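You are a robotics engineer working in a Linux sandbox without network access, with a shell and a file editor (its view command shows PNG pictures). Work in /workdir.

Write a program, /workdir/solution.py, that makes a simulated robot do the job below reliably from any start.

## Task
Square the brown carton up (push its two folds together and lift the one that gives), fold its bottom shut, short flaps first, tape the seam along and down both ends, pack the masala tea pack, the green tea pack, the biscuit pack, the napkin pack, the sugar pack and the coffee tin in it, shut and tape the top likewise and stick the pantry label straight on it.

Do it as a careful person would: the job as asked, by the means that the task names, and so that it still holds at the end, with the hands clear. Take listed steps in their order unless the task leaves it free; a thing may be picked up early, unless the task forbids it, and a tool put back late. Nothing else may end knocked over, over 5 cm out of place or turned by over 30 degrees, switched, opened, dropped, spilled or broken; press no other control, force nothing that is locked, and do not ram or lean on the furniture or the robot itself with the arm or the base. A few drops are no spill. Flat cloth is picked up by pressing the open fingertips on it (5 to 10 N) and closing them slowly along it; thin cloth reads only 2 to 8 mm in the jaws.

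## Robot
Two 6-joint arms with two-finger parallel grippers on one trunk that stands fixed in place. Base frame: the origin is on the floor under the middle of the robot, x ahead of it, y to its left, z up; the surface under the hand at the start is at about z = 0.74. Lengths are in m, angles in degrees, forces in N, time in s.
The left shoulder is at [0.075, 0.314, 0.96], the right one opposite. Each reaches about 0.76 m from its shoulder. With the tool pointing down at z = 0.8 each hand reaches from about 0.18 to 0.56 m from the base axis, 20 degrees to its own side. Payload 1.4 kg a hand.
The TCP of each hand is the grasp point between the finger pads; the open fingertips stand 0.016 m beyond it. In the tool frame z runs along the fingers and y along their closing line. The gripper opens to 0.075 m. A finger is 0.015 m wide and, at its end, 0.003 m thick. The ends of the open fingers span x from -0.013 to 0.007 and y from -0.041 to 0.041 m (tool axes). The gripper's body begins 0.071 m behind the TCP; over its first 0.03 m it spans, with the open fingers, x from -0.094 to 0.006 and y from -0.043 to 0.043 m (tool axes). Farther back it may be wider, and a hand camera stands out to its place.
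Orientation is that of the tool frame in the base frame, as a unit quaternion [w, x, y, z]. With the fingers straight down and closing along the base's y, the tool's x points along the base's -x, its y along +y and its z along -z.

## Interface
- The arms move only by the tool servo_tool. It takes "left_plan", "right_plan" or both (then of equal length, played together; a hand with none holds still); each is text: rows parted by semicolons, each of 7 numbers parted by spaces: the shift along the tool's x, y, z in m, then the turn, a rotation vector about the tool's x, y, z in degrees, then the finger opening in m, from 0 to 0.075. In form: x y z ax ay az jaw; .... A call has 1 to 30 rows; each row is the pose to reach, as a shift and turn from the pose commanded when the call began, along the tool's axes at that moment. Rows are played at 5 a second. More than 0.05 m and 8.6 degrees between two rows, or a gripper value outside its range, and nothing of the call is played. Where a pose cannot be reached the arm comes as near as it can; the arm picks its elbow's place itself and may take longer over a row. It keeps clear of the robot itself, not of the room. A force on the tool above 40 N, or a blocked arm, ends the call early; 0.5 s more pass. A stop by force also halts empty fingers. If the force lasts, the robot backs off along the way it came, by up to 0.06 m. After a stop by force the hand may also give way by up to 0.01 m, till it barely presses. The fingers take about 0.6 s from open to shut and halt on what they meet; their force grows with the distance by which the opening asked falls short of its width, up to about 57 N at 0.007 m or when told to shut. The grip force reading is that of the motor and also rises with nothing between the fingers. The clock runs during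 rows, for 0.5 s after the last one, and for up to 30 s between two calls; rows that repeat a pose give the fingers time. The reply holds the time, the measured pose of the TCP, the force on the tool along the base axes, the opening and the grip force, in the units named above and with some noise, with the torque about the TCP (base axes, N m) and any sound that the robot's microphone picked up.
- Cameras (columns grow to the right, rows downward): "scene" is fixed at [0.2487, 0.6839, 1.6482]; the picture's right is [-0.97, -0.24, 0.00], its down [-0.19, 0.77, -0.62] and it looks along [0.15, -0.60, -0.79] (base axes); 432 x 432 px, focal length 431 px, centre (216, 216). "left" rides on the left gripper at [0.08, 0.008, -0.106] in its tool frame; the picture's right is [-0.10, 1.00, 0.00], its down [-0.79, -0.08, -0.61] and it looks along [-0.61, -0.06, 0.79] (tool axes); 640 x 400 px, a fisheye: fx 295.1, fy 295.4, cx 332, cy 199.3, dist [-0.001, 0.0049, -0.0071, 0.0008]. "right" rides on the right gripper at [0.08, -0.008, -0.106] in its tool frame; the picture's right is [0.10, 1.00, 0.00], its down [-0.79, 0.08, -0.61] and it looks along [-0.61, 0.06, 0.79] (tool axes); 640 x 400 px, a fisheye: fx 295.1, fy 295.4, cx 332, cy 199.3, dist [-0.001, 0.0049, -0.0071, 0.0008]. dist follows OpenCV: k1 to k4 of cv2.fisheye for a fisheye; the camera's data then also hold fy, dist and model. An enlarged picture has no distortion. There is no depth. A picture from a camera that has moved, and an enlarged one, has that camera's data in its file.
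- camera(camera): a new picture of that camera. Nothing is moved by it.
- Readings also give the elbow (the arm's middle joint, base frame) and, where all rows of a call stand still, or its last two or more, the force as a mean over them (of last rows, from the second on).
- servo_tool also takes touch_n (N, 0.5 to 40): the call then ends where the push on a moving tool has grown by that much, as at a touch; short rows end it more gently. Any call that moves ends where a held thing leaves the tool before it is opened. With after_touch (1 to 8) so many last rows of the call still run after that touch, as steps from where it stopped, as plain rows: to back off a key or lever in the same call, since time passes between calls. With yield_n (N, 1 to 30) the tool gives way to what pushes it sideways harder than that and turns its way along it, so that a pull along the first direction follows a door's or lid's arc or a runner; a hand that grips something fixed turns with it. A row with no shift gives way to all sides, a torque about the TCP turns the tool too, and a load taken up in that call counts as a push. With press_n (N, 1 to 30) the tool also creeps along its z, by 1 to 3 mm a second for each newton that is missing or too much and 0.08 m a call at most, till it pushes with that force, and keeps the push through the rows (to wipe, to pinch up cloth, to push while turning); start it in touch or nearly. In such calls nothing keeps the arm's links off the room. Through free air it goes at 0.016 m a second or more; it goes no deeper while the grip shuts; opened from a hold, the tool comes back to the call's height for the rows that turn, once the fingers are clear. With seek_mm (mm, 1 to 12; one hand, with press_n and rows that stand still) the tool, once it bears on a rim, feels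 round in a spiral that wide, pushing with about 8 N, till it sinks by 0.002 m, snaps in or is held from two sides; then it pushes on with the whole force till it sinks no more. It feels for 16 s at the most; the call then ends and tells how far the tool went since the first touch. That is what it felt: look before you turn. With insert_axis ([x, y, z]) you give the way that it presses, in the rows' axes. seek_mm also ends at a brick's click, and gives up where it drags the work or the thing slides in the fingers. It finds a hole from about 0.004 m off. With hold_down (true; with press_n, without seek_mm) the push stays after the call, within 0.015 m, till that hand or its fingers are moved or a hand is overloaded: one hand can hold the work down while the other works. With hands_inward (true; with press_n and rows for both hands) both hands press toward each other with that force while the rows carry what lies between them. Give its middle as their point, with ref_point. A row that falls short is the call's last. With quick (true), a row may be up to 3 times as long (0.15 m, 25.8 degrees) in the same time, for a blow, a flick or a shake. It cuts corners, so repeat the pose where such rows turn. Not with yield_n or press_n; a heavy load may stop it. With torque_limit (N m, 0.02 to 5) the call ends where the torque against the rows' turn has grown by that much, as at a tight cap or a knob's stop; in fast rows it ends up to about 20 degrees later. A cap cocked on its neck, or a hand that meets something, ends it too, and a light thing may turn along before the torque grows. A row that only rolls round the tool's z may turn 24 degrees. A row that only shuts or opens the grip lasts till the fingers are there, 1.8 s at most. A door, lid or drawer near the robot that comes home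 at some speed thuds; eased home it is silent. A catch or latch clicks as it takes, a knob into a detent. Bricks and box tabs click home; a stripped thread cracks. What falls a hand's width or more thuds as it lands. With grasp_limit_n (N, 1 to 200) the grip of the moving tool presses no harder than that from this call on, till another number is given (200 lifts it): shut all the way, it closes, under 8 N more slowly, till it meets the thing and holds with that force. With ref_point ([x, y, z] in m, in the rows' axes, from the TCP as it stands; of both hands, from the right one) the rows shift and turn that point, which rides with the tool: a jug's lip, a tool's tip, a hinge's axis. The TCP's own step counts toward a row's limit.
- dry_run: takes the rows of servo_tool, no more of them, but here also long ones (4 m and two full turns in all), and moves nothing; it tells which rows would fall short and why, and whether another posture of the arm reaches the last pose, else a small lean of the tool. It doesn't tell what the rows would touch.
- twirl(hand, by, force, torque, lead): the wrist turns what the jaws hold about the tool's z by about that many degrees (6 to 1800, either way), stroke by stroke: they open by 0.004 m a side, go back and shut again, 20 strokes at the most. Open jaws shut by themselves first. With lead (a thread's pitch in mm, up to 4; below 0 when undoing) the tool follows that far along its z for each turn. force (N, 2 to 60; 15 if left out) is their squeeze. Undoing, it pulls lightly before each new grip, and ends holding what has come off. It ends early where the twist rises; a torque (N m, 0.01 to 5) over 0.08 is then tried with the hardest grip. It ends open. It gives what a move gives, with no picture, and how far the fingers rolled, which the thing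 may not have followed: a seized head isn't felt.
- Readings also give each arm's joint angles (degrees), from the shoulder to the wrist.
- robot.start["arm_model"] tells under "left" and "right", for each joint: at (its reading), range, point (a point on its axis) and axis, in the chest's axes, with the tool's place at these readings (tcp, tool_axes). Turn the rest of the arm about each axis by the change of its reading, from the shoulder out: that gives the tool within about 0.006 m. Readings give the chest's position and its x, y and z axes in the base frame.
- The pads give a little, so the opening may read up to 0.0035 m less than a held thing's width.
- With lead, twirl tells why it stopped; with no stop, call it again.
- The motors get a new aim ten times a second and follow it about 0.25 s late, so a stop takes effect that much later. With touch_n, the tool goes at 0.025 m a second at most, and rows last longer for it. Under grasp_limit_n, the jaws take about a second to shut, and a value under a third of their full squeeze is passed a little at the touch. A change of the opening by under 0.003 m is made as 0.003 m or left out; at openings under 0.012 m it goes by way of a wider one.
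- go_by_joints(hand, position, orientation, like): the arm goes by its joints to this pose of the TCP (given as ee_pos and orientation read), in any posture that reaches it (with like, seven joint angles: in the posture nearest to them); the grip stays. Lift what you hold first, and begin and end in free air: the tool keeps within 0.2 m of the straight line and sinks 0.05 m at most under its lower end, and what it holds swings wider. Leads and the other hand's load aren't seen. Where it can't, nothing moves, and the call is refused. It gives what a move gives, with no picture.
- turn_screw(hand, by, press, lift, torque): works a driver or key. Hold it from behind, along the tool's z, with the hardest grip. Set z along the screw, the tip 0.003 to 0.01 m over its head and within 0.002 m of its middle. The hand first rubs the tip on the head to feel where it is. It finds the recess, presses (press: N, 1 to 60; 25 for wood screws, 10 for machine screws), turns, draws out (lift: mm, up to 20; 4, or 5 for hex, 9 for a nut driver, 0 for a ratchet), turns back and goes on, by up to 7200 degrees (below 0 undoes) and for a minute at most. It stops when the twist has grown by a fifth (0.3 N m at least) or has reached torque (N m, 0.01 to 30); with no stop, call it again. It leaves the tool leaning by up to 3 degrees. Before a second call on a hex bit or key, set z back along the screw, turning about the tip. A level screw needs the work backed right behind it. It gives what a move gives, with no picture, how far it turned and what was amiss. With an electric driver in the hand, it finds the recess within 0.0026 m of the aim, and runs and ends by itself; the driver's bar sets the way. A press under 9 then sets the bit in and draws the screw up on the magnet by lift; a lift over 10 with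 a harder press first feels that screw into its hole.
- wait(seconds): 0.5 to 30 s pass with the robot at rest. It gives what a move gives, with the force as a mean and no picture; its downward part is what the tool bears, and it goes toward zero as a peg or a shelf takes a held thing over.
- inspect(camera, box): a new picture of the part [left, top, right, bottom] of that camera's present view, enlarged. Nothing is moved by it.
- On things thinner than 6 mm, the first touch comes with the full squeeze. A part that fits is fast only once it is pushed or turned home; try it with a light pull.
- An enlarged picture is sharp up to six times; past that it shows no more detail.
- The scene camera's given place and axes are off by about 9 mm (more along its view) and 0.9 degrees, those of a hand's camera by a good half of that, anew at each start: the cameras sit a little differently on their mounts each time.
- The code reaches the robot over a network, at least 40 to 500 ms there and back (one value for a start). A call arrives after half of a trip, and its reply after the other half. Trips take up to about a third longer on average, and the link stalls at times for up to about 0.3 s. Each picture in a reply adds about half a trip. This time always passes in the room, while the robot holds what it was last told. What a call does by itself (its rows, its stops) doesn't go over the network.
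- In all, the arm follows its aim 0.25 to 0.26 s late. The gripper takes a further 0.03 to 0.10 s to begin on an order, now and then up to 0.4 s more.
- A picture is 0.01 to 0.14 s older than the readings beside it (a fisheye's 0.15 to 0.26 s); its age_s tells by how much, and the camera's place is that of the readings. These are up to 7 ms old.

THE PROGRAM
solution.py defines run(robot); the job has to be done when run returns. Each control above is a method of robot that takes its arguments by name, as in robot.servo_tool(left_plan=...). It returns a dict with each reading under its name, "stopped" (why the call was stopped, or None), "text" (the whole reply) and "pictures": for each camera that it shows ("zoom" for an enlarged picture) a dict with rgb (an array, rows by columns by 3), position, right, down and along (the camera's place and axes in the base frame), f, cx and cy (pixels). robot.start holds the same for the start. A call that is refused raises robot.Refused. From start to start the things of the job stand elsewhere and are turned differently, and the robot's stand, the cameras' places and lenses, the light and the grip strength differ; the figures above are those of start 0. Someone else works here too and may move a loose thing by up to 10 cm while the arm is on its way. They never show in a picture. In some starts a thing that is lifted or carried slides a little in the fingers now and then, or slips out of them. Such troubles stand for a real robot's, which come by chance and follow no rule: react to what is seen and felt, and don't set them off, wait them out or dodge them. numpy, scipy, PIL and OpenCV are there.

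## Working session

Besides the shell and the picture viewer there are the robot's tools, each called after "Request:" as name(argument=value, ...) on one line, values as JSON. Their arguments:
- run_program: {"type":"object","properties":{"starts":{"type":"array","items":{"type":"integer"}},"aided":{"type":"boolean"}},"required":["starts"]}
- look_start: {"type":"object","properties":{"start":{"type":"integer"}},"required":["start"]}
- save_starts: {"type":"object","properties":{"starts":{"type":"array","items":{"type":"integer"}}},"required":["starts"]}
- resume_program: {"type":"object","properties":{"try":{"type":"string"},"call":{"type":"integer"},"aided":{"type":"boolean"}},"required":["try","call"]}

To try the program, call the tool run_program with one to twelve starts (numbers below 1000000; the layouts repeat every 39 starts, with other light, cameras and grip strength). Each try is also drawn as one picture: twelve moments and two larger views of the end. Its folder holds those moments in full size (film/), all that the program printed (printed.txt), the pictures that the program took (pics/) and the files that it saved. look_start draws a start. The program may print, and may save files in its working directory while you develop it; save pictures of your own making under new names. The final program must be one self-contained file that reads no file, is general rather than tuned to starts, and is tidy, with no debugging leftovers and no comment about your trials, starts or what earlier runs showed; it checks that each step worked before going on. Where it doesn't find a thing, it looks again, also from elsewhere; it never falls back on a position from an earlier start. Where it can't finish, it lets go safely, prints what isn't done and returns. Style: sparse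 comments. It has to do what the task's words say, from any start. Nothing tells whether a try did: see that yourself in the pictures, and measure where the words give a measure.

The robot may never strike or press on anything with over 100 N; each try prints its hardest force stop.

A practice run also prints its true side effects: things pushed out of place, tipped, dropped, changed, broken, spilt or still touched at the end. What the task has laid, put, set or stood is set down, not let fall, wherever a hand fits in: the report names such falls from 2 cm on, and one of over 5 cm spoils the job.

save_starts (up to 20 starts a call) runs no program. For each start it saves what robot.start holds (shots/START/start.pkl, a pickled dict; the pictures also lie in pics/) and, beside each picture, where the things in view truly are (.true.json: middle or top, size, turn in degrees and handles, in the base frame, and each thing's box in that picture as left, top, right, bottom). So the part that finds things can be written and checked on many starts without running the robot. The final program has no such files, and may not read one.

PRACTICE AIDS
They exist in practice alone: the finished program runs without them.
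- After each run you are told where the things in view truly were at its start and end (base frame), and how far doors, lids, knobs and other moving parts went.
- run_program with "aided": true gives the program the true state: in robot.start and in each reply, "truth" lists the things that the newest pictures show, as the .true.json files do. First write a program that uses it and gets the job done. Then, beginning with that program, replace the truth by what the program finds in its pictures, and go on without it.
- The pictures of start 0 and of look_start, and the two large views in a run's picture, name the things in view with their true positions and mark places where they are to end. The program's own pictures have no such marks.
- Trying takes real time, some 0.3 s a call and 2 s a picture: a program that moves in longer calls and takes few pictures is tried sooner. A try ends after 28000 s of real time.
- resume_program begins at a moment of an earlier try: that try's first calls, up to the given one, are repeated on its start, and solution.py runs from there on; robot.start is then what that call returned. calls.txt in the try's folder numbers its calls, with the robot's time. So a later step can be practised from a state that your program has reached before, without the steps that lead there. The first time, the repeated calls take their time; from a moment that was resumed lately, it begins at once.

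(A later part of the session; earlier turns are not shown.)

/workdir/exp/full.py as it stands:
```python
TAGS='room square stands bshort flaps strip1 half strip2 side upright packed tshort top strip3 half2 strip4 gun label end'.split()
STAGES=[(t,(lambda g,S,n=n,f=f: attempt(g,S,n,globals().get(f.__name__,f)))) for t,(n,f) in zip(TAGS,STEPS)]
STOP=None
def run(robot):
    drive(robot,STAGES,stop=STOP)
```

```bash
cd /workdir && wc -l src/*.py exp/dev.py exp/dev2.py exp/full.py && cat src/z_run.py && cat mkfinal.py
```

```text
   244 src/a_base.py
    42 src/a_view.py
   229 src/b_motion.py
   148 src/c_calibrate.py
   240 src/d_vision.py
    88 src/e_carton.py
   176 src/f_scene.py
   275 src/g_goods.py
   134 src/h_square.py
   170 src/i_turn.py
   190 src/j_flaps.py
   278 src/k_tape.py
   117 src/l_pack.py
   118 src/m_label.py
    64 src/z_run.py
    55 exp/dev.py
   150 exp/dev2.py
     5 exp/full.py
  2723 total


STEPS = (('make room', make_room),
         ('square the carton up', square_up),
         ('stand it on end', lambda rig, scene: set_on_end(rig, scene, scene.bench)),
         ('fold the short bottom flaps', fold_bottom_short),
         ('fold the long bottom flaps', fold_long),
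         ('tape the bottom from one end', tape_end),
         ('turn the carton round', half_turn),
         ('tape the bottom from the other end', tape_end),
         ('lay the carton on its side', lay_down),
         ('stand it on its bottom', lambda rig, scene: set_on_end(rig, scene, scene.stowage)),
         ('pack the goods', pack),
         ('fold the short top flaps', fold_top_short),
         ('fold the long top flaps', fold_long),
         ('tape the top from one end', tape_end),
         ('turn the carton round again', half_turn),
         ('tape the top from the other end', tape_end),
         ('put the tape gun back', return_gun),
         ('stick the label on', stick_label),
         ('take the hands away', rest))


def get_clear(rig, scene):
    """Sets down whatever a hand holds and takes both hands away."""
    for hand in HANDS:
        rig.rebase(hand)
        if rig.load[hand] is not None or rig.width(hand) > rig.jaw[hand] + 0.001:
            rig.weight[hand] = None
            rig.touch(hand, -Z, 0.3)
            let_go(rig, hand, min(OPEN, rig.width(hand) + 0.02))
        if rig.pose(hand).p[2] < 0.95:
            rig.move(**{hand: rig.pose(hand).shifted(0.08 * Z)}, speed=0.06)
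    if scene is not None:
        with contextlib.suppress(Failed):
            rest(rig, scene)


def attempt(rig, scene, name, step):
    """Does a step. After a mishap the hands get clear, the carton is looked at and the step is begun anew."""
    for _ in range(2):
        try:
            return step(rig, scene)
        except (Failed, rig.robot.Refused) as mishap:
            print(f'Trying again to {name}: {mishap}.')
            get_clear(rig, scene)
            if scene.carton is not None:
                see_carton(rig, scene)
    return step(rig, scene)


def run(robot):
    rig, scene, todo = Rig(robot), None, list(STEPS)
    try:
        scene = take_stock(rig)
        while todo:
            attempt(rig, scene, *todo[0])
            todo.pop(0)
    except Exception as mishap:
        print(f'Stopped: {mishap}. Not done: {", ".join(name for name, _ in todo)}.')
        with contextlib.suppress(robot.Refused):
            get_clear(rig, scene)
    else:
        print('The carton is packed, taped and labelled.')
import glob,re
s=''.join(open(f).read() for f in sorted(glob.glob('/workdir/src/*.py')) if 'z_run' not in f)
D=r'(rp|gs|ls|snap|print)\('
s=re.sub(r'(?m)^ *(if .*: )?'+D+r'.*\n','',s)
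s=re.sub(r'(?m); '+D+r'.*$','',s)
open('/workdir/solution.py','w').write(s+open('/workdir/src/z_run.py').read())
```

```bash
cd /workdir && cat src/k_tape.py
```

```text
ROLLER, GUN_WEIGHT = vec(0.1045, -0.058, 0), (vec(-0.01, -0.015, 0), 4.2)
GUN_BALLS = np.array([(0, 0, 0, 0.056), (0.06, -0.04, 0, 0.034), (0.1045, -0.058, 0.015, 0.015), (0.1045, -0.058, -0.015, 0.015),
                      (-0.12, -0.027, 0, 0.018), (-0.175, -0.027, 0, 0.018)])
GUN_TAPE = [GUN[0], drum(0.012, -0.024, 0.024, ROLLER), np.array([(*p, z) for p in ((0.047, 0.025), (0.094, -0.064)) for z in (-0.024, 0.024)])]
GUN_JAW, TAPED_AT = 0.06, flat((0.01, 0, 7), 0)


def gun_grip(lean, way, along):
    """The hand's pose in the gun's frame, across the handle."""
    return Pose([along, -0.027, -0.008], frame(vec(sind(lean), 0, -cosd(lean)), y=way * Y))


TURNING, TAPING, HANGING = gun_grip(20, 1, -0.115), gun_grip(25, -1, -0.083), gun_grip(22, -1, -0.075)


def search_gun(rig, scene):
    scene.gun = scene.sure('tape gun', find_gun(look_round(rig, scene, (2, 4, 5, 6), ['right']), scene.boxes('gun')))


def see_gun(rig, scene):
    """Looks at the gun from where the right hand is. True if it is about where it was thought to be."""
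    old = scene.gun
    pose, quality = find_gun(Sight(rig, [rig.look('right')]), near=old)
    if quality < 0.6 or np.linalg.norm(pose.p - old.p) > 0.025:
        search_gun(rig, scene)
        return False
    scene.gun = pose
    return True


def grasp_gun(rig, scene, grip):
    """Shuts the right hand on the gun's handle. False if the gun was not there."""
    rig.travel('right', (scene.gun @ grip).shifted(0.085 * Z), scene.boxes(), jaw=OPEN)
    if not see_gun(rig, scene):
        return False
    at, scene.gun_home = scene.gun @ grip, scene.gun_home or scene.gun
    rig.move(right=(at.shifted(0.045 * Z), GUN_JAW), speed=0.1)
    rig.move(right=at.shifted(rig.settle('right', at.shifted(0.045 * Z), within=0.003)), speed=0.06)
    if not rig.ended and rig.pose('right').p[2] < at.p[2] + 0.009:
        rig.settle('right', at)
        rig.move(right=[0.0] * 4, grasp_limit_n=200)
        if 0.017 < rig.width('right') < 0.03:
            return True
    rig.move(right=[GUN_JAW, GUN_JAW, at.shifted(0.085 * Z)], speed=0.1)
    return False


def release_gun(rig, scene, pose):
    rig.load['right'], rig.weight['right'], scene.gun = None, None, pose
    rig.move(right=[GUN_JAW] * 3 + [(rig.cmd['right'].shifted(0.085 * Z), OPEN)], speed=0.08)


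def slide_gun(rig, scene, goal):
    """Turns the gun where it lies."""
    for _ in range(5):
        if np.linalg.norm(scene.gun.p - goal.p) < 0.025 and angle(scene.gun.R, goal.R) < 8:
            return
        if grasp_gun(rig, scene, TURNING):
            path = [scene.gun.toward(goal, t) @ TURNING for t in (0, 0.5, 1)]
            rig.move(right=[rig.arm['right'].braced(p, [(p.p, -1.5 * Z)]) for p in path] + path[-1:], speed=0.06, spin=25)
            release_gun(rig, scene, goal)
            see_gun(rig, scene)
    raise Failed('the tape gun could not be turned')


def plan_gun_rest(rig, scene):
    """The nearest pose in which the gun can be taken for taping."""
    options, boxes = [], scene.boxes('gun')
    for turn, dx, dy in itertools.product(range(0, 61, 5), (0, -0.03, 0.03), (0, 0.03)):
        pose = Pose(scene.gun.p + (dx, dy, 0), rot(Z, turn) @ scene.gun.R)
        reach = rig.arm['right'].margin(pose @ TURNING, pose @ TAPING, (pose @ TAPING).shifted(0.1 * Z))
        room = min(gap(np.c_[pose @ GUN_BALLS[:, :3], GUN_BALLS[:, 3]], boxes), rig.clearance('right', pose @ TAPING, boxes, OPEN))
        options.append((min(reach, 15) + 1000 * min(room, 0.025) - turn / 10 - 100 * (abs(dx) + dy), pose))
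    return max(options, key=lambda o: o[0])[1]


def hold_gun(rig, grip):
    rig.load['right'] = np.c_[grip.inv() @ GUN_BALLS[:, :3], GUN_BALLS[:, 3]]
    rig.weight['right'] = grip.inv() @ GUN_WEIGHT[0], GUN_WEIGHT[1]


def has_gun(rig):
    return rig.width('right') > 0.017


def take_gun(rig, scene):
    for _ in range(5):
        if rig.arm['right'].margin(scene.gun @ TAPING, (scene.gun @ TAPING).shifted(0.1 * Z)) < 6:
            slide_gun(rig, scene, plan_gun_rest(rig, scene))
        if grasp_gun(rig, scene, TAPING):
            scene.holster, scene.gun = scene.gun, None
            hold_gun(rig, TAPING)
            rig.move(right=(scene.holster @ TAPING).shifted(0.06 * Z), speed=0.06)
            if has_gun(rig):
                return
            release_gun(rig, scene, scene.holster)
    raise Failed('the tape gun could not be taken')


def put_gun(rig, scene, grip):
    at = scene.holster @ grip
    if has_gun(rig):
        rig.travel('right', at.shifted(0.06 * Z), scene.boxes(), speed=0.08, spin=20)
    if not has_gun(rig):
        release_gun(rig, scene, None)
        return search_gun(rig, scene)
    rig.move(right=at.shifted(0.015 * Z), speed=0.05)
    trim = rig.settle('right', at.shifted(0.015 * Z), within=0.004)
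    rig.weight['right'] = None
    rig.move(right=[at.shifted(trim * (1, 1, 0) + up * Z) for up in (0.025, 0.012, 0.002)], speed=0.04); gs(rig,scene,'down',grip)
    release_gun(rig, scene, scene.holster)


def gun_over(carton, along, up, lean):
    """The gun's pose with its roller this far along the seam and above the rim, leaning ahead by this angle."""
    ahead = carton.pose.R[:, 1]
    x, y = -cosd(lean) * Z - sind(lean) * ahead, sind(lean) * Z - cosd(lean) * ahead
    R = np.column_stack([x, y, cross(x, y)])
    return Pose(carton.pose @ vec(0, along, up) - R @ ROLLER, R)


def find_grip(sight, held, grip):
    """The hand's pose in the gun's frame, from the outline of the roll, the tape and the roller."""
    def moved(x):
        return grip @ Pose(x[:3], from_rotvec(np.radians(x[3:])))

    def shape(x):
        gun = held @ moved(x).inv()
        return [gun @ part for part in GUN_TAPE]

    patches = [Patch(v, sight.grey[v.hand], held @ grip.inv() @ vec(0.03, -0.02, 0), 0.14, 256) for v in sight.views]
    spread = vec(0.012, 0.003, 0.006, 2, 8, 2)
    fit = Fit(patches, lambda p: p.like('red', 'orange') - p.like('grey') * (1 - p.dark), shape,
              [vec(0, 0, 0, 0, a, 0) for a in (-10, 0, 10)], spread / 2, lambda x: 0.002 * np.sum((x / spread) ** 2))
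    return moved(fit.x), fit.quality


def see_grip(rig, scene, grip):
    held = rig.pose('right')
    rig.travel('left', vantage(rig, 'left', held @ grip.inv() @ np.vstack(GUN_TAPE), scene.boxes()), scene.boxes(), jaw=OPEN)
    sight = Sight(rig, [rig.look(h) for h in HANDS])
    seen, quality = find_grip(sight, held, grip)
    print('grip',seen,round(quality,2),'true',grip_truth(rig))
    return seen if quality > 0.6 else None


def hold_flaps(rig, scene):
    """The left hand presses both long flaps shut, a finger on each, and so holds the carton on the table."""
    carton = scene.carton
    R = carton.pose.R @ rot(X, -45) @ frame(-Z, x=Y)

    def at(up, force):
        point = carton.pose @ vec(0, 0.075, up)
        return rig.arm['left'].braced(Pose(point - R @ vec(0.007, 0, 0.016), R), [(point, force * Z)])

    rig.travel('left', at(0.085, 0), scene.boxes(), jaw=OPEN)
    rig.settle('left', at(0.085, 0), within=0.003)
    firm = 12 if min(carton.flaps.values()) < 80 else 4
    rig.move(left=[at(0.045, firm / 6), at(0.02, firm * 2 / 3), at(0.003, 12), (at(0.003, 13), 0.045)], speed=0.05)
    return rig.pose('left').p[2] < at(0.016, 0).p[2]


def lift_off(rig, scene):
    rig.move(left=[rig.pose('left'), rig.pose('left').shifted(scene.carton.pose.R @ vec(0, 0.03, 0.05))], speed=0.06)
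    rest(rig, scene, 'left')


def lay_strip(rig, scene, grip):
    """Rolls tape up the right wall and along the seam, and dips the gun beyond the far end, where its blade cuts."""
    carton, trim = scene.carton, np.zeros(3)
    wall, top, ahead = -LONG / 2 - 0.0137, 0.016, carton.pose.R[:, 1]

    def at(along, up, lean, force=0 * Z):
        gun = gun_over(carton, along, up, lean).shifted(carton.pose.R @ trim)
        return rig.arm['right'].braced(gun @ grip, [(gun @ ROLLER, force)])

    def roller():
        return carton.pose.inv() @ (rig.pose('right') @ grip.inv() @ ROLLER)

    def go(*way, free):
        rig.move(right=[at(*w) for w in way], speed=0.04)
        trim[:] += 0.7 * (vec(0, *way[-1][:2]) - roller()) * free
        gs(rig,scene,f'{np.round(1000*roller()).astype(int).tolist()}',grip,'gun.txt')
        if rig.ended or np.abs(trim).max() > 0.05:
            rig.move(right=[rig.pose('right'), rig.pose('right').shifted(0.06 * Z)], speed=0.06)
            raise Failed('the tape gun was held up')

    rig.travel('right', at(wall - 0.05, -0.055, -32), scene.boxes(), speed=0.08, spin=20)
    go((wall - 0.03, -0.055, -32), free=(1, 1, 1))
    go((wall - 0.014, -0.055, -32), free=(1, 1, 1))
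    go((wall, -0.055, -32, -ahead), free=(1, 0, 1))
    go((wall, -0.055, -32, -7 * ahead), free=(1, 0, 1))
    against_wall = roller()[1]
    go((wall, -0.035, -31, -7 * ahead), free=(1, 0, 0))
    for up in np.arange(-0.015, 0.06, 0.008):
        go((wall, up, -28, -6 * ahead), free=(1, 0, 0))
        if roller()[1] > against_wall + 0.008 and roller()[2] > 0:
            break
    trim[2] = roller()[2] - top + 0.003
    go((roller()[1], top, -22, 4 * Z), (-0.10, top, -15, 8 * Z), free=(1, 0, 0))
    go((-0.07, top, -12, 8 * Z), free=(1, 1, 0))
    go((-0.035, top, -10, 8 * Z), free=(1, 1, 0))
    carton.flaps.update(near=90, far=90)
    lift_off(rig, scene)
    for along in (0.0, 0.035, 0.07, 0.1):
        go((along, top, -8, 8 * Z), free=(1, 1, 0))
    rig.heard = ''
    go((0.115, top, -8, 4 * Z), (0.13, top, -8, Z), (0.143, 0, -10), (0.15, -0.012, -10), free=0)
    for up in (-0.02, -0.035):
        if 'snap' not in rig.heard:
            go((0.165, up, -10), free=0)
    rig.move(right=[at(0.17, 0.05, -8), at(0.12, 0.07, -8)], speed=0.06); gs(rig,scene,'cut',grip)


def taped(sight, carton, line, normal):
    """The share of the points along a face's middle where it is more orange than to either side."""
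    points = carton.pose @ (line + vec(-0.056, -0.048, -0.011, -0.008, 0.008, 0.011, 0.048, 0.056)[:, None, None] * X)
    shares = []
    for view in sight.views:
        patch = Patch(view, sight.grey[view.hand], points=points)
        blue, free = patch.tint[..., 1], patch.free[2:6].all(0)
        beside = np.median(blue[[0, 1, 6, 7]][patch.free[[0, 1, 6, 7]]]) if patch.free.mean() > 0.7 else -np.inf
        if unit(view.pose.p - points.mean((0, 1))) @ normal > 0.25 and free.mean() > 0.7:
            shares.append((blue[2:6].mean(0) < beside - 0.11)[free].mean())
    return max(shares, default=0.0)


def strip_holds(rig, scene):
    """Looks whether the flaps are shut, with tape along the seam and down the right wall."""
    carton = see_carton(rig, scene, flaps=('near', 'far'))
    seam, tail = np.linspace((0, -0.115, 2 * CARD), (0, 0.1, 2 * CARD), 40), np.linspace((0, 0, -0.008), (0, 0, -0.036), 10) - (LONG + CARD) / 2 * Y
    out, along = carton.hinge('right')[1], taped(scene.sight, carton, seam, Z)
    rig.travel('right', vantage(rig, 'right', carton.pose @ np.vstack([tail - 0.05 * X, tail + 0.05 * X]), scene.boxes(), out), scene.boxes())
    down = taped(Sight(rig, [rig.look('right')]), carton, tail, out); print('taped', along, down)
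    if min(carton.flaps['near'], carton.flaps['far']) < 70 or along < 0.88 or down < 0.75:
        return False
    carton.flaps.update(near=90, far=90)
    return True


def tape_once(rig, scene):
    """Takes the gun, lays a strip and puts the gun down again. False if it did not come to that."""
    take_gun(rig, scene)
    grip = None
    try:
        rig.travel('right', gun_over(scene.carton, -0.23, 0.03, -25) @ HANGING, scene.boxes(), speed=0.08, spin=20); gs(rig,scene,'shown',HANGING)
        grip = has_gun(rig) and see_grip(rig, scene, HANGING)
        if not grip:
            return False
        hold_gun(rig, grip)
        if not hold_flaps(rig, scene):
            lift_off(rig, scene)
            return False
        lay_strip(rig, scene, grip)
        return True
    finally:
        put_gun(rig, scene, grip or HANGING)


def tape_end(rig, scene):
    for _ in range(4):
        bring(rig, scene, scene.bench @ TAPED_AT, near=0.025, askew=8)
        if not tape_once(rig, scene):
            see_carton(rig, scene, flaps=('near', 'far'))
        elif strip_holds(rig, scene):
            return
    raise Failed('the tape does not hold')


def half_turn(rig, scene):
    bring(rig, scene, scene.bench @ TAPED_AT @ flat((0, 0, 180), 0))
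    scene.carton = scene.carton.renamed()


def return_gun(rig, scene):
    slide_gun(rig, scene, scene.gun_home)
```

```bash
cd /workdir && cat src/a_base.py src/a_view.py src/b_motion.py
```

```text
import contextlib
import functools
import itertools
import math

import cv2
import numpy as np
from scipy.linalg import block_diag
from scipy.optimize import least_squares
from scipy.sparse import coo_matrix
from scipy.sparse.csgraph import connected_components
from scipy.spatial.transform import Rotation

TABLE = 0.74
OPEN = 0.075
HANDS = ('left', 'right')
X, Y, Z = np.eye(3)
TIP = np.array([-0.003, 0, 0.016])


def vec(*a):
    return np.array(a, float)


def unit(v):
    return np.asarray(v, float) / np.linalg.norm(v)


def cross(a, b):
    return vec(a[1] * b[2] - a[2] * b[1], a[2] * b[0] - a[0] * b[2], a[0] * b[1] - a[1] * b[0])


def sind(a):
    return math.sin(math.radians(a))


def cosd(a):
    return math.cos(math.radians(a))


def rot(axis, degrees):
    return Rotation.from_rotvec(unit(axis) * math.radians(degrees)).as_matrix()


def rotvec(R):
    return Rotation.from_matrix(R).as_rotvec()


def from_rotvec(w):
    return Rotation.from_rotvec(w).as_matrix()


def angle(Ra, Rb):
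    return math.degrees(np.linalg.norm(rotvec(Ra.T @ Rb)))


def frame(z, x=None, y=None):
    """Axes with the given z and, as nearly as possible, the given x or y."""
    z = unit(z)
    y = unit(cross(z, x)) if y is None else unit(y - z * (z @ y))
    return np.column_stack([cross(y, z), y, z])


def leaned(azimuth=0.0, tilt=0.0, roll=0.0):
    """Fingers down, then tilted so that they point toward the azimuth."""
    return rot(Z, azimuth) @ rot(Y, -tilt) @ frame(-Z, x=-X) @ rot(Z, roll)


def skew(v):
    return np.cross(np.eye(3), np.asarray(v)[..., None, :])


def wrap(a, period=360.0):
    return (a + period / 2) % period - period / 2


class Pose:
    def __init__(self, p, R=None):
        self.p = np.array(p, float)
        self.R = np.eye(3) if R is None else np.array(R, float)

    def __matmul__(self, other):
        if isinstance(other, Pose):
            return Pose(self.p + self.R @ other.p, self.R @ other.R)
        return np.asarray(other, float) @ self.R.T + self.p

    def inv(self):
        return Pose(-self.R.T @ self.p, self.R.T)

    def shifted(self, d):
        return Pose(self.p + d, self.R)

    def toward(self, other, t):
        return Pose(self.p + t * (other.p - self.p), self.R @ from_rotvec(t * rotvec(self.R.T @ other.R)))

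    def __repr__(self):
        return f'{np.round(self.p, 4).tolist()} x{np.round(self.R[:, 0], 2).tolist()} z{np.round(self.R[:, 2], 2).tolist()}'


class Arm:
    """Closed-form inverse kinematics, with the lengths taken from the robot's own arm model."""
    USED = [0, 1, 3, 4, 5, 6]
    STIFFNESS = vec(80, 80, 80, 10, 10, 10)

    def __init__(self, model, chest):
        q = np.array(model['at'], float)[self.USED]
        self.lo, self.hi = np.array(model['range'], float)[self.USED].T
        p = np.array(model['point'], float)[self.USED] + chest
        a = np.array([unit(model['axis'][i]) for i in self.USED])
        tool = Pose(np.array(model['tcp']) + chest, frame(model['tool_axes'][2], x=model['tool_axes'][0]))
        wrist = p[4] + a[4] * ((p[5] - p[4]) @ a[4])
        self.side = -np.sign(a[0][2])
        self.base = vec(p[0][0], p[0][1], p[1][2])
        self.offset = np.linalg.norm(p[1] - self.base)
        self.upper, self.fore, self.link = (np.linalg.norm(d) for d in (p[2] - p[1], p[3] - p[2], wrist - p[3]))
        self.wrist = tool.inv() @ wrist
        self.crook = q[1] + q[2] - math.degrees(math.acos((p[3] - p[2])[2] / self.fore))
        self.zero, self.stand = np.zeros(6), Pose(0 * Z)

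    def misread(self, q):
        """By how much the joints truly stand beyond their readings: zero errors, sag and play."""
        pose, points, axes = self.chain(q)
        torque = (axes * np.cross(pose @ vec(-0.035, 0, -0.11) - points, -6.9 * Z)).sum(1)
        torque[1] += axes[1] @ cross(points[2] + points[3] - 2 * points[1], -14 * Z)
        return self.zero + vec(0, 0.05, 0.08, 0.27, 0.65, 0.5) * torque + vec(0, 0, 0, 0.04, 0.08, 0.1) * np.tanh(torque / 0.05)

    def true(self, read):
        q = self.solve(read)[0]
        return self.stand @ self.chain(q + self.misread(q))[0] @ self.chain(q)[0].inv() @ read

    def read(self, true):
        true = self.stand.inv() @ true
        q = self.solve(true)[0]
        return self.chain(q - self.misread(q))[0] @ self.chain(q)[0].inv() @ true

    def solve(self, pose):
        """Joint angles for a pose and their least distance from the limits (below 0: out of reach)."""
        w = pose @ self.wrist - self.base
        heading = math.atan2(w[1], w[0])
        c, s = math.cos(heading), math.sin(heading)
        x, _, z = (pose.R.T @ np.array([[c, -s, 0], [s, c, 0], [0, 0, 1]]))
        pitch = math.atan2(z[0], z[2]) % (2 * math.pi)
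        yaw = math.asin(max(-1.0, min(1.0, z[1])))
        b = vec(-math.cos(pitch), 0, math.sin(pitch))
        roll = math.atan2(cross(x, -b) @ z, -x @ b)
        r = math.hypot(w[0], w[1]) - self.offset - self.link * math.sin(pitch)
        h = w[2] - self.link * math.cos(pitch)
        k = (r * r + h * h - self.upper ** 2 - self.fore ** 2) / (2 * self.upper * self.fore)
        bend = math.acos(max(-1.0, min(1.0, k)))
        lift = math.atan2(r, h) - math.atan2(self.fore * math.sin(bend), self.upper + self.fore * math.cos(bend))
        q = np.degrees([-self.side * heading, lift, bend, pitch - lift - bend, self.side * yaw, self.side * roll])
        q += (0, 0, self.crook, -self.crook, 90, 0)
        return q, min((q - self.zero - self.lo).min(), (self.hi - q + self.zero).min(), 150 * (0.985 - k))

    def within(self, q, margin):
        return np.clip(q, self.lo + self.zero + margin, self.hi + self.zero - margin)

    def margin(self, *poses):
        return min(self.solve(p)[1] for p in poses)

    def nearest(self, pose):
        q, margin = self.solve(pose)
        return pose if margin > 2.5 else self.chain(self.within(np.maximum(q, (-999, -999, 25, -999, -999, -999)), 2.5))[0]

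    def chain(self, q):
        """The tool's pose, the joints' places and their axes."""
        heading, lift, bend, wrist, yaw, roll = np.radians(q - (0, 0, self.crook, -self.crook, 90, 0))
        heading, yaw, roll = -self.side * heading, self.side * yaw, self.side * roll
        r, n = vec(math.cos(heading), math.sin(heading), 0), vec(-math.sin(heading), math.cos(heading), 0)
        points = [self.base, self.base + self.offset * r]
        for pitch, length in ((lift, self.upper), (lift + bend, self.fore), (lift + bend + wrist, self.link)):
            a = math.sin(pitch) * r + math.cos(pitch) * Z
            points.append(points[-1] + length * a)
        b = cross(a, n)
        z = math.cos(yaw) * a + math.sin(yaw) * n
        R = frame(z, x=math.sin(roll) * cross(z, b) - math.cos(roll) * b)
        axes = [-self.side * Z, n, n, n, self.side * b, -self.side * z]
        return Pose(points[-1] - R @ self.wrist, R), np.array(points + points[-1:]), np.array(axes)

    def forward(self, q):
        """The tool's pose and the Jacobian (6 x 6, per radian, about the TCP)."""
        pose, points, axes = self.chain(q)
        return pose, np.vstack([np.cross(axes, pose.p - points).T, axes.T])

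    def give(self, pose, direction):
        """How far the TCP yields for each newton in this direction."""
        J = self.forward(self.solve(pose)[0])[1][:3]
        return np.linalg.norm(J @ (direction @ J / self.STIFFNESS))

    def balls(self, q, shape):
        """Balls (x, y, z, radius) that cover the hand of this shape and the arm from the elbow on."""
        pose, points, axes = self.chain(q)
        links = np.vstack([np.linspace(points[2], points[3], 6), np.linspace(points[3], points[4], 3)[1:]])
        motor = np.r_[points[4] + 0.064 * self.side * axes[4], 0.036]
        return np.vstack([np.c_[pose @ shape[:, :3], shape[:, 3]], np.c_[links, np.full(len(links), 0.042)], motor])

    def braced(self, pose, loads):
        """The command under which the soft joints rest at this pose with these (point, force) loads on the hand."""
        q = self.solve(pose)[0]
        reached, J = self.forward(q)
        torque = sum(J.T @ np.r_[f, cross(p - pose.p, f)] for p, f in loads)
        bend = torque / self.STIFFNESS
        bend *= min(1.0, 0.08 / (np.linalg.norm(J[:3] @ bend) + 1e-9))
        return self.chain(q - np.degrees(bend))[0] @ reached.inv() @ pose


def finger_points(jaw):
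    rows = [(0.016, -0.013, 0.003), (0.004, -0.022, 0.004), (-0.008, -0.033, 0.006), (-0.021, -0.045, 0.009),
            (-0.035, -0.060, 0.014), (-0.053, -0.100, 0.024)]
    return np.array([(x, s * (jaw / 2 + t * w), z) for z, back, t in rows for s in (1, -1)
                     for x, w in ((0.007, 1), ((0.007 + back) / 2, 1), (back, 0.4 if z < 0.01 else 1))])


FINGERS = finger_points(0.0)


def against(point, normal, R):
    """The pose in which the shut fingertips touch a face at this point."""
    return Pose(point - R @ TIP - normal * ((FINGERS[:6] - TIP) @ R.T @ normal).min(), R)


@functools.lru_cache
def hand_shape(jaw):
    """Balls (x, y, z, radius) in the tool frame: fingers, rails, motor and camera."""
    fingers = finger_points(jaw)
    rails = [(x, y, -0.075, 0.016) for x in (-0.085, -0.06, -0.035, -0.009) for y in (-0.034, 0, 0.034)]
    motor = [(-0.044, 0, z, 0.032) for z in (-0.11, -0.14, -0.17, -0.195)]
    camera = [(0.02, 0, -0.115, 0.012), (0.05, 0, -0.125, 0.012), (0.085, 0, -0.12, 0.022)]
    return np.vstack([np.c_[fingers, np.zeros(len(fingers))], rails, motor, camera])


def gap(balls, boxes):
    """The least distance from balls to boxes, each given as (pose, half sizes)."""
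    if not boxes:
        return 1.0
    p, R, half = (np.array(a) for a in zip(*[(pose.p, pose.R, size) for pose, size in boxes]))
    d = np.abs((balls[None, :, :3] - p[:, None]) @ R) - half[:, None]
    return (np.linalg.norm(np.maximum(d, 0), axis=2) + np.minimum(d.max(2), 0) - balls[:, 3]).min()


def gap_between(a, b):
    """The distance between the balls of two arms, less the berth that the robot keeps."""
    ra, rb = (c[:, 3] + np.minimum(1.3 * c[:, 3], 0.028) for c in (a, b))
    return (np.linalg.norm(a[:, None, :3] - b[None, :, :3], axis=2) - ra[:, None] - rb).min() - 0.005


class View:
    """A picture and the camera that took it."""

    def __init__(self, picture):
        self.rgb = np.ascontiguousarray(picture['rgb'][..., :3])
        self.pose = Pose(picture['position'], frame(picture['along'], x=picture['right']))
        self.f = vec(picture['f'], picture.get('fy', picture['f']))
        self.c = vec(picture['cx'], picture['cy'])
        self.k = np.array(picture['dist'], float) if picture.get('model') == 'fisheye' else None

    def bend(self, t):
        s = t * t
        return t * (1 + s * (self.k[0] + s * (self.k[1] + s * (self.k[2] + s * self.k[3]))))

    def project(self, points, pose=None):
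        pose = pose or self.pose
        v = (np.asarray(points, float) - pose.p) @ pose.R
        if self.k is None:
            return v[..., :2] / np.maximum(v[..., 2:], 1e-3) * self.f + self.c
        r = np.linalg.norm(v[..., :2], axis=-1, keepdims=True) + 1e-12
        return v[..., :2] / r * self.bend(np.minimum(np.arctan2(r, v[..., 2:]), 1.5)) * self.f + self.c

    def rays(self, pixels):
        m = (np.asarray(pixels, float) - self.c) / self.f
        if self.k is None:
            v = np.concatenate([m, np.ones_like(m[..., :1])], -1)
            return v / np.linalg.norm(v, axis=-1, keepdims=True) @ self.pose.R.T
        r = np.linalg.norm(m, axis=-1, keepdims=True) + 1e-12
        t = r.copy()
        for _ in range(6):
            t += r - self.bend(t)
        return np.concatenate([m / r * np.sin(t), np.cos(t)], -1) @ self.pose.R.T

    def on_level(self, pixels, z):
        d = self.rays(pixels)
        return self.pose.p + d * ((z - self.pose.p[2]) / np.minimum(d[..., 2:], -1e-3))

    def sample(self, points, image=None):
        px = self.project(points).astype(np.float32)
        return cv2.remap(self.rgb if image is None else image, px[..., 0], px[..., 1], cv2.INTER_LINEAR)


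FRAME = [(Pose([0.5, 0, TABLE - 0.1]), vec(0.45, 1, 0.1)), (Pose([0.0, 0, 0.872]), vec(0.164, 0.45, 0.029)),
         (Pose([-0.04, 0, 1.3]), vec(0.03, 0.04, 0.5))] + [(Pose([0.06, y, 0.95]), vec(0.05, 0.05, 0.06)) for y in (0.3, -0.3)]
SWEEP = np.radians([0.55, 0.55, 0.5, 0.28, 0.22, 0.11])


class Failed(Exception):
    pass


class Rig:
    """Both arms: keeps the commanded poses and turns waypoints into rows."""

    def __init__(self, robot):
        self.robot = robot
        self.last, self.ended = robot.start, None
        chest = np.array(robot.start['chest position'])
        self.arm = {h: Arm(robot.start['arm_model'][h], chest) for h in HANDS}
        self.given = {h: self.reading(h).inv() @ View(robot.start['pictures'][h]).pose for h in HANDS}
        self.mount = dict(self.given)
        self.sent = {h: self.reading(h) for h in HANDS}
        self.cmd = {h: self.pose(h) for h in HANDS}
        self.jaw = {h: min(OPEN, self.width(h)) for h in HANDS}
        self.load, self.weight, self.heard = dict.fromkeys(HANDS), dict.fromkeys(HANDS), ''
        self.feel()

    def feel(self):
        self.balls = {h: self.arm[h].balls(self.joints(h), self.shape(h)) for h in HANDS}

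    def pose(self, hand):
        return self.arm[hand].true(self.reading(hand))

    def reading(self, hand):
        w, x, y, z = self.last[hand + '_orientation']
        return Pose(self.last[hand + '_ee_pos'], Rotation.from_quat([x, y, z, w]).as_matrix())

    def joints(self, hand):
        return self.arm[hand].solve(self.pose(hand))[0]

    def width(self, hand):
        return self.last[hand + '_gripper_width']

    def force(self, hand):
        return np.array(self.last[hand + '_wrist_force'])

    def move(self, left=None, right=None, speed=0.15, spin=40.0, **options):
        """Each hand gets a list of waypoints: a pose, an opening, or (pose, opening). Both lists are played in step."""
        plans = {h: p if isinstance(p, list) else [p] for h, p in (('left', left), ('right', right)) if p is not None}
        rows = {h: [] for h in plans}
        at = {h: (self.cmd[h], self.jaw[h]) for h in plans}
        for k in range(max(len(p) for p in plans.values())):
            goal, n = {}, 1
            for h, plan in plans.items():
                w = plan[k] if k < len(plan) else None
                goal[h] = at[h] if w is None else w if isinstance(w, tuple) else (w, at[h][1]) if isinstance(w, Pose) else (at[h][0], w)
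                n = max(n, np.linalg.norm(goal[h][0].p - at[h][0].p) / (0.2 * min(speed, 0.235)),
                        angle(goal[h][0].R, at[h][0].R) / (0.2 * min(spin, 41.0)))
            n = math.ceil(n - 1e-6)
            for h in plans:
                (a, ja), (b, jb) = at[h], goal[h]
                rows[h] += [(self.bearing(h, a.toward(b, i / n)), ja + (jb - ja) * i / n) for i in range(1, n + 1)]
            at = goal
        rows = self.smoothed(rows)
        total = len(next(iter(rows.values())))
        size = math.ceil(total / math.ceil(total / 30))
        for first in range(0, total, size):
            if self.play({h: r[first:first + size] for h, r in rows.items()}, **options):
                return self.ended
        self.cmd.update({h: self.arm[h].nearest(at[h][0]) for h in plans})
        return None

    def bearing(self, hand, pose):
        """The nearest command within reach that brings the hand, with what it carries, to this pose."""
        arm, weight = self.arm[hand], self.weight[hand]
        return arm.nearest(pose if weight is None else arm.braced(pose, [(pose @ weight[0], -weight[1] * Z)]))

    def smoothed(self, rows):
        """Splits the steps that have grown too long where a pose was out of reach."""
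        out = {h: [(self.arm[h].true(self.sent[h]), None)] for h in rows}
        for step in zip(*rows.values()):
            ends = {h: (out[h][-1][0], *row) for h, row in zip(rows, step)}
            n = math.ceil(max(max(np.linalg.norm(b.p - a.p) / 0.048, angle(a.R, b.R) / 8.3, 0.1) for a, b, _ in ends.values()))
            for h, (a, b, jaw) in ends.items():
                out[h] += [(a.toward(b, i / n), jaw) for i in range(1, n + 1)]
        return {h: r[1:] for h, r in out.items()}

    def play(self, rows, **options):
        for h, part in rows.items():
            back = self.sent[h].inv()
            steps = [(back @ self.arm[h].read(pose), jaw) for pose, jaw in part]
            options[h + '_plan'] = '; '.join(
                ' '.join(f'{v:.5f}' for v in (*s.p, *np.degrees(rotvec(s.R)), min(max(jaw, 0), OPEN))) for s, jaw in steps)
        self.last = self.robot.servo_tool(**options)
        self.ended = self.last['stopped'] or next((f'{k}: {v}' for k, v in self.last.items() if 'out of reach' in k), None)
        self.heard += ' '.join(str(v) for k, v in self.last.items() if 'sound' in k or 'heard' in k)
        for h, part in rows.items():
            self.sent[h], self.jaw[h] = self.arm[h].read(part[-1][0]), part[-1][1]
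            if self.ended:
                self.rebase(h)
        self.feel()
        return self.ended

    def rebase(self, hand):
        self.cmd[hand], self.sent[hand] = self.pose(hand), self.reading(hand)

    def shape(self, hand, jaw=None):
        if self.load[hand] is None:
            return hand_shape(self.jaw[hand] if jaw is None else jaw)
        return np.vstack([hand_shape(round(self.width(hand), 3)), self.load[hand]])

    def room(self, hand, q, boxes, shape=None):
        """How far the arm at these joint angles stays from the boxes, the robot and the other arm."""
        other = HANDS[hand == 'left']
        balls = self.arm[hand].balls(q, self.shape(hand) if shape is None else shape)
        return min(gap(balls, boxes + FRAME), gap_between(balls, self.balls[other]))

    def clearance(self, hand, pose, boxes, jaw=0.0, tips=True):
        """The room that the hand has at this pose, or -1 out of reach. Its fingertips may be at the table."""
        q, reach = self.arm[hand].solve(pose)
        if reach < 4:
            return -1.0
        balls = self.arm[hand].balls(q, hand_shape(jaw))
        return min(gap(balls if tips else balls[18:], boxes), gap(balls[18:], FRAME))

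    def route(self, hand, a, b, room, margin):
        """Joint angles that lead from a to b and keep this margin, or less near the ends. Two trees grow toward each other."""
        arm, random = self.arm[hand], np.random.default_rng(0)
        ends = [(q, room(q) - 0.003) for q in (a, b)]

        def toward(p, q):
            t, length, last = 0.0, np.abs(q - p) @ SWEEP + 1e-9, p
            while last is not q:
                here = q if t >= 1 else p + t * (q - p)
                spare = room(here) - min(margin, *[least + 0.1 * np.abs(here - end) @ SWEEP for end, least in ends])
                if spare < 0:
                    break
                last, t = here, t + (spare + 0.008) / length
            return last

        def grow(tree, q):
            way = min(tree, key=lambda way: np.abs(way[-1] - q) @ SWEEP)
            tree.append(way + [toward(way[-1], q)])
            return tree[-1]

        if toward(a, b) is b:
            return [a, b]
        trees = [[[a]], [[b]]]
        for k in range(600):
            spread = 8 + k / 8
            q = arm.within(a + (b - a) * random.random() + spread * (random.normal(size=6) * (0.6, 0.7, 0.7, 1, 1, 1) - (0, 0.4, 0.3, 0, 0, 0)), 3)
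            if q[2] < 35 or np.abs(arm.solve(arm.chain(q)[0])[0] - q).max() > 1:
                continue
            first = grow(trees[k % 2], q)
            second = grow(trees[1 - k % 2], first[-1])
            if second[-1] is first[-1]:
                way = (first + second[-2::-1])[::1 - k % 2 * 2]
                for _ in range(2):
                    way = [p + t * (q - p) for p, q in zip(way, way[1:]) for t in (0, 1 / 3, 2 / 3)] + [b]
                    short = [way[0]]
                    while len(way) > 1:
                        way = way[next((i for i in range(len(way) - 1, 1, -1) if toward(way[0], way[i]) is way[i]), 1):]
                        short.append(way[0])
                    way = short
                return way
        return None

    def travel(self, hand, goal, boxes, jaw=None, speed=0.2, spin=40.0):
        """Goes to a pose by the joints, round whatever is in the way."""
        arm, jaw = self.arm[hand], self.jaw[hand] if jaw is None else jaw
        narrow = min(jaw, self.jaw[hand])
        shape = self.shape(hand, narrow)
        a, b = (arm.within(arm.solve(p)[0], 1) for p in (self.cmd[hand], goal))
        ways = (self.route(hand, a, b, lambda q: self.room(hand, q, boxes, shape), margin) for margin in (0.03, 0.02, 0.012))
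        way = next(filter(None, ways), None)
        if way is None:
            raise Failed(f'no free way for the {hand} hand')
        poses = []
        for p, q in zip(way, way[1:]):
            poses += [arm.chain(r)[0] for r in np.linspace(p, q, int(np.abs(q - p).max() / 7) + 2)[1:]]
            poses.append(poses[-1])
        self.move(**{hand: [(p, narrow) for p in poses[:-2] + [goal]] + [jaw] * int(jaw > narrow)}, speed=speed, spin=spin)
        astray = np.linalg.norm(self.pose(hand).p - goal.p) > 0.007 or angle(self.pose(hand).R, goal.R) > 2.5
        if astray and not self.ended and self.load[hand] is None:
            self.rebase(hand)
            self.move(**{hand: goal}, speed=0.08)
        return self.ended

    def settle(self, hand, goal, weights=(1, 1, 1), within=0.002):
        """Makes up for friction and sag till the hand stands at the goal. Returns what it added to the command."""
        for _ in range(3):
            miss = (goal.p - self.pose(hand).p) * weights
            if np.linalg.norm(miss) < within or np.linalg.norm(self.cmd[hand].p + miss - goal.p) > 0.03:
                break
            self.move(**{hand: self.cmd[hand].shifted(0.9 * miss)}, speed=0.05)
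        return self.cmd[hand].p - goal.p

    def wait(self, seconds):
        self.last = self.robot.wait(seconds=seconds)

    def touch(self, hand, direction, reach, step=0.005):
        """Steps along a direction till the hand no longer follows. False if nothing was met."""
        start, stuck = self.cmd[hand], 0.0
        for k in range(1, round(reach / step) + 1):
            before = self.pose(hand).p
            self.move(**{hand: start.shifted(k * step * direction)}, speed=0.05)
            went = (self.pose(hand).p - before) @ direction
            stuck = stuck + step - went if went < 0.5 * step else 0.0
            if self.ended or stuck > 0.0065 and k > 2:
                return True
        return False

    def look(self, hand):
        view = View(self.robot.camera(camera=hand)['pictures'][hand])
        view.hand, view.jaw, view.read = hand, self.width(hand), view.pose @ self.given[hand].inv()
        return self.place(view)

    def place(self, view):
        """Gives a hand's picture the true pose of its camera and a mask of what the gripper leaves free."""
        mount = self.mount[view.hand]
        view.pose = self.arm[view.hand].true(view.read) @ mount
        rows, columns = np.indices(view.rgb.shape[:2])
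        hidden = (np.hypot(columns - view.c[0], rows - view.c[1]) > 308).astype(np.uint8)
        fingers = finger_points(view.jaw)
        body = [(x, y, z) for x in (-0.098, 0.008) for y in np.linspace(-0.05, 0.05, 5) for z in (-0.068, -0.085, -0.16)]
        for part in [np.vstack([fingers[s * fingers[:, 1] > 0], (0.008, s * (view.jaw / 2 + 0.032), -0.058)]) for s in (1, -1)] + [body]:
            cv2.fillConvexPoly(hidden, cv2.convexHull(np.round(view.project(part, mount)).astype(np.int32)), 1)
        view.free = cv2.dilate(hidden, np.ones((7, 7), np.uint8)) == 0
        return view
```

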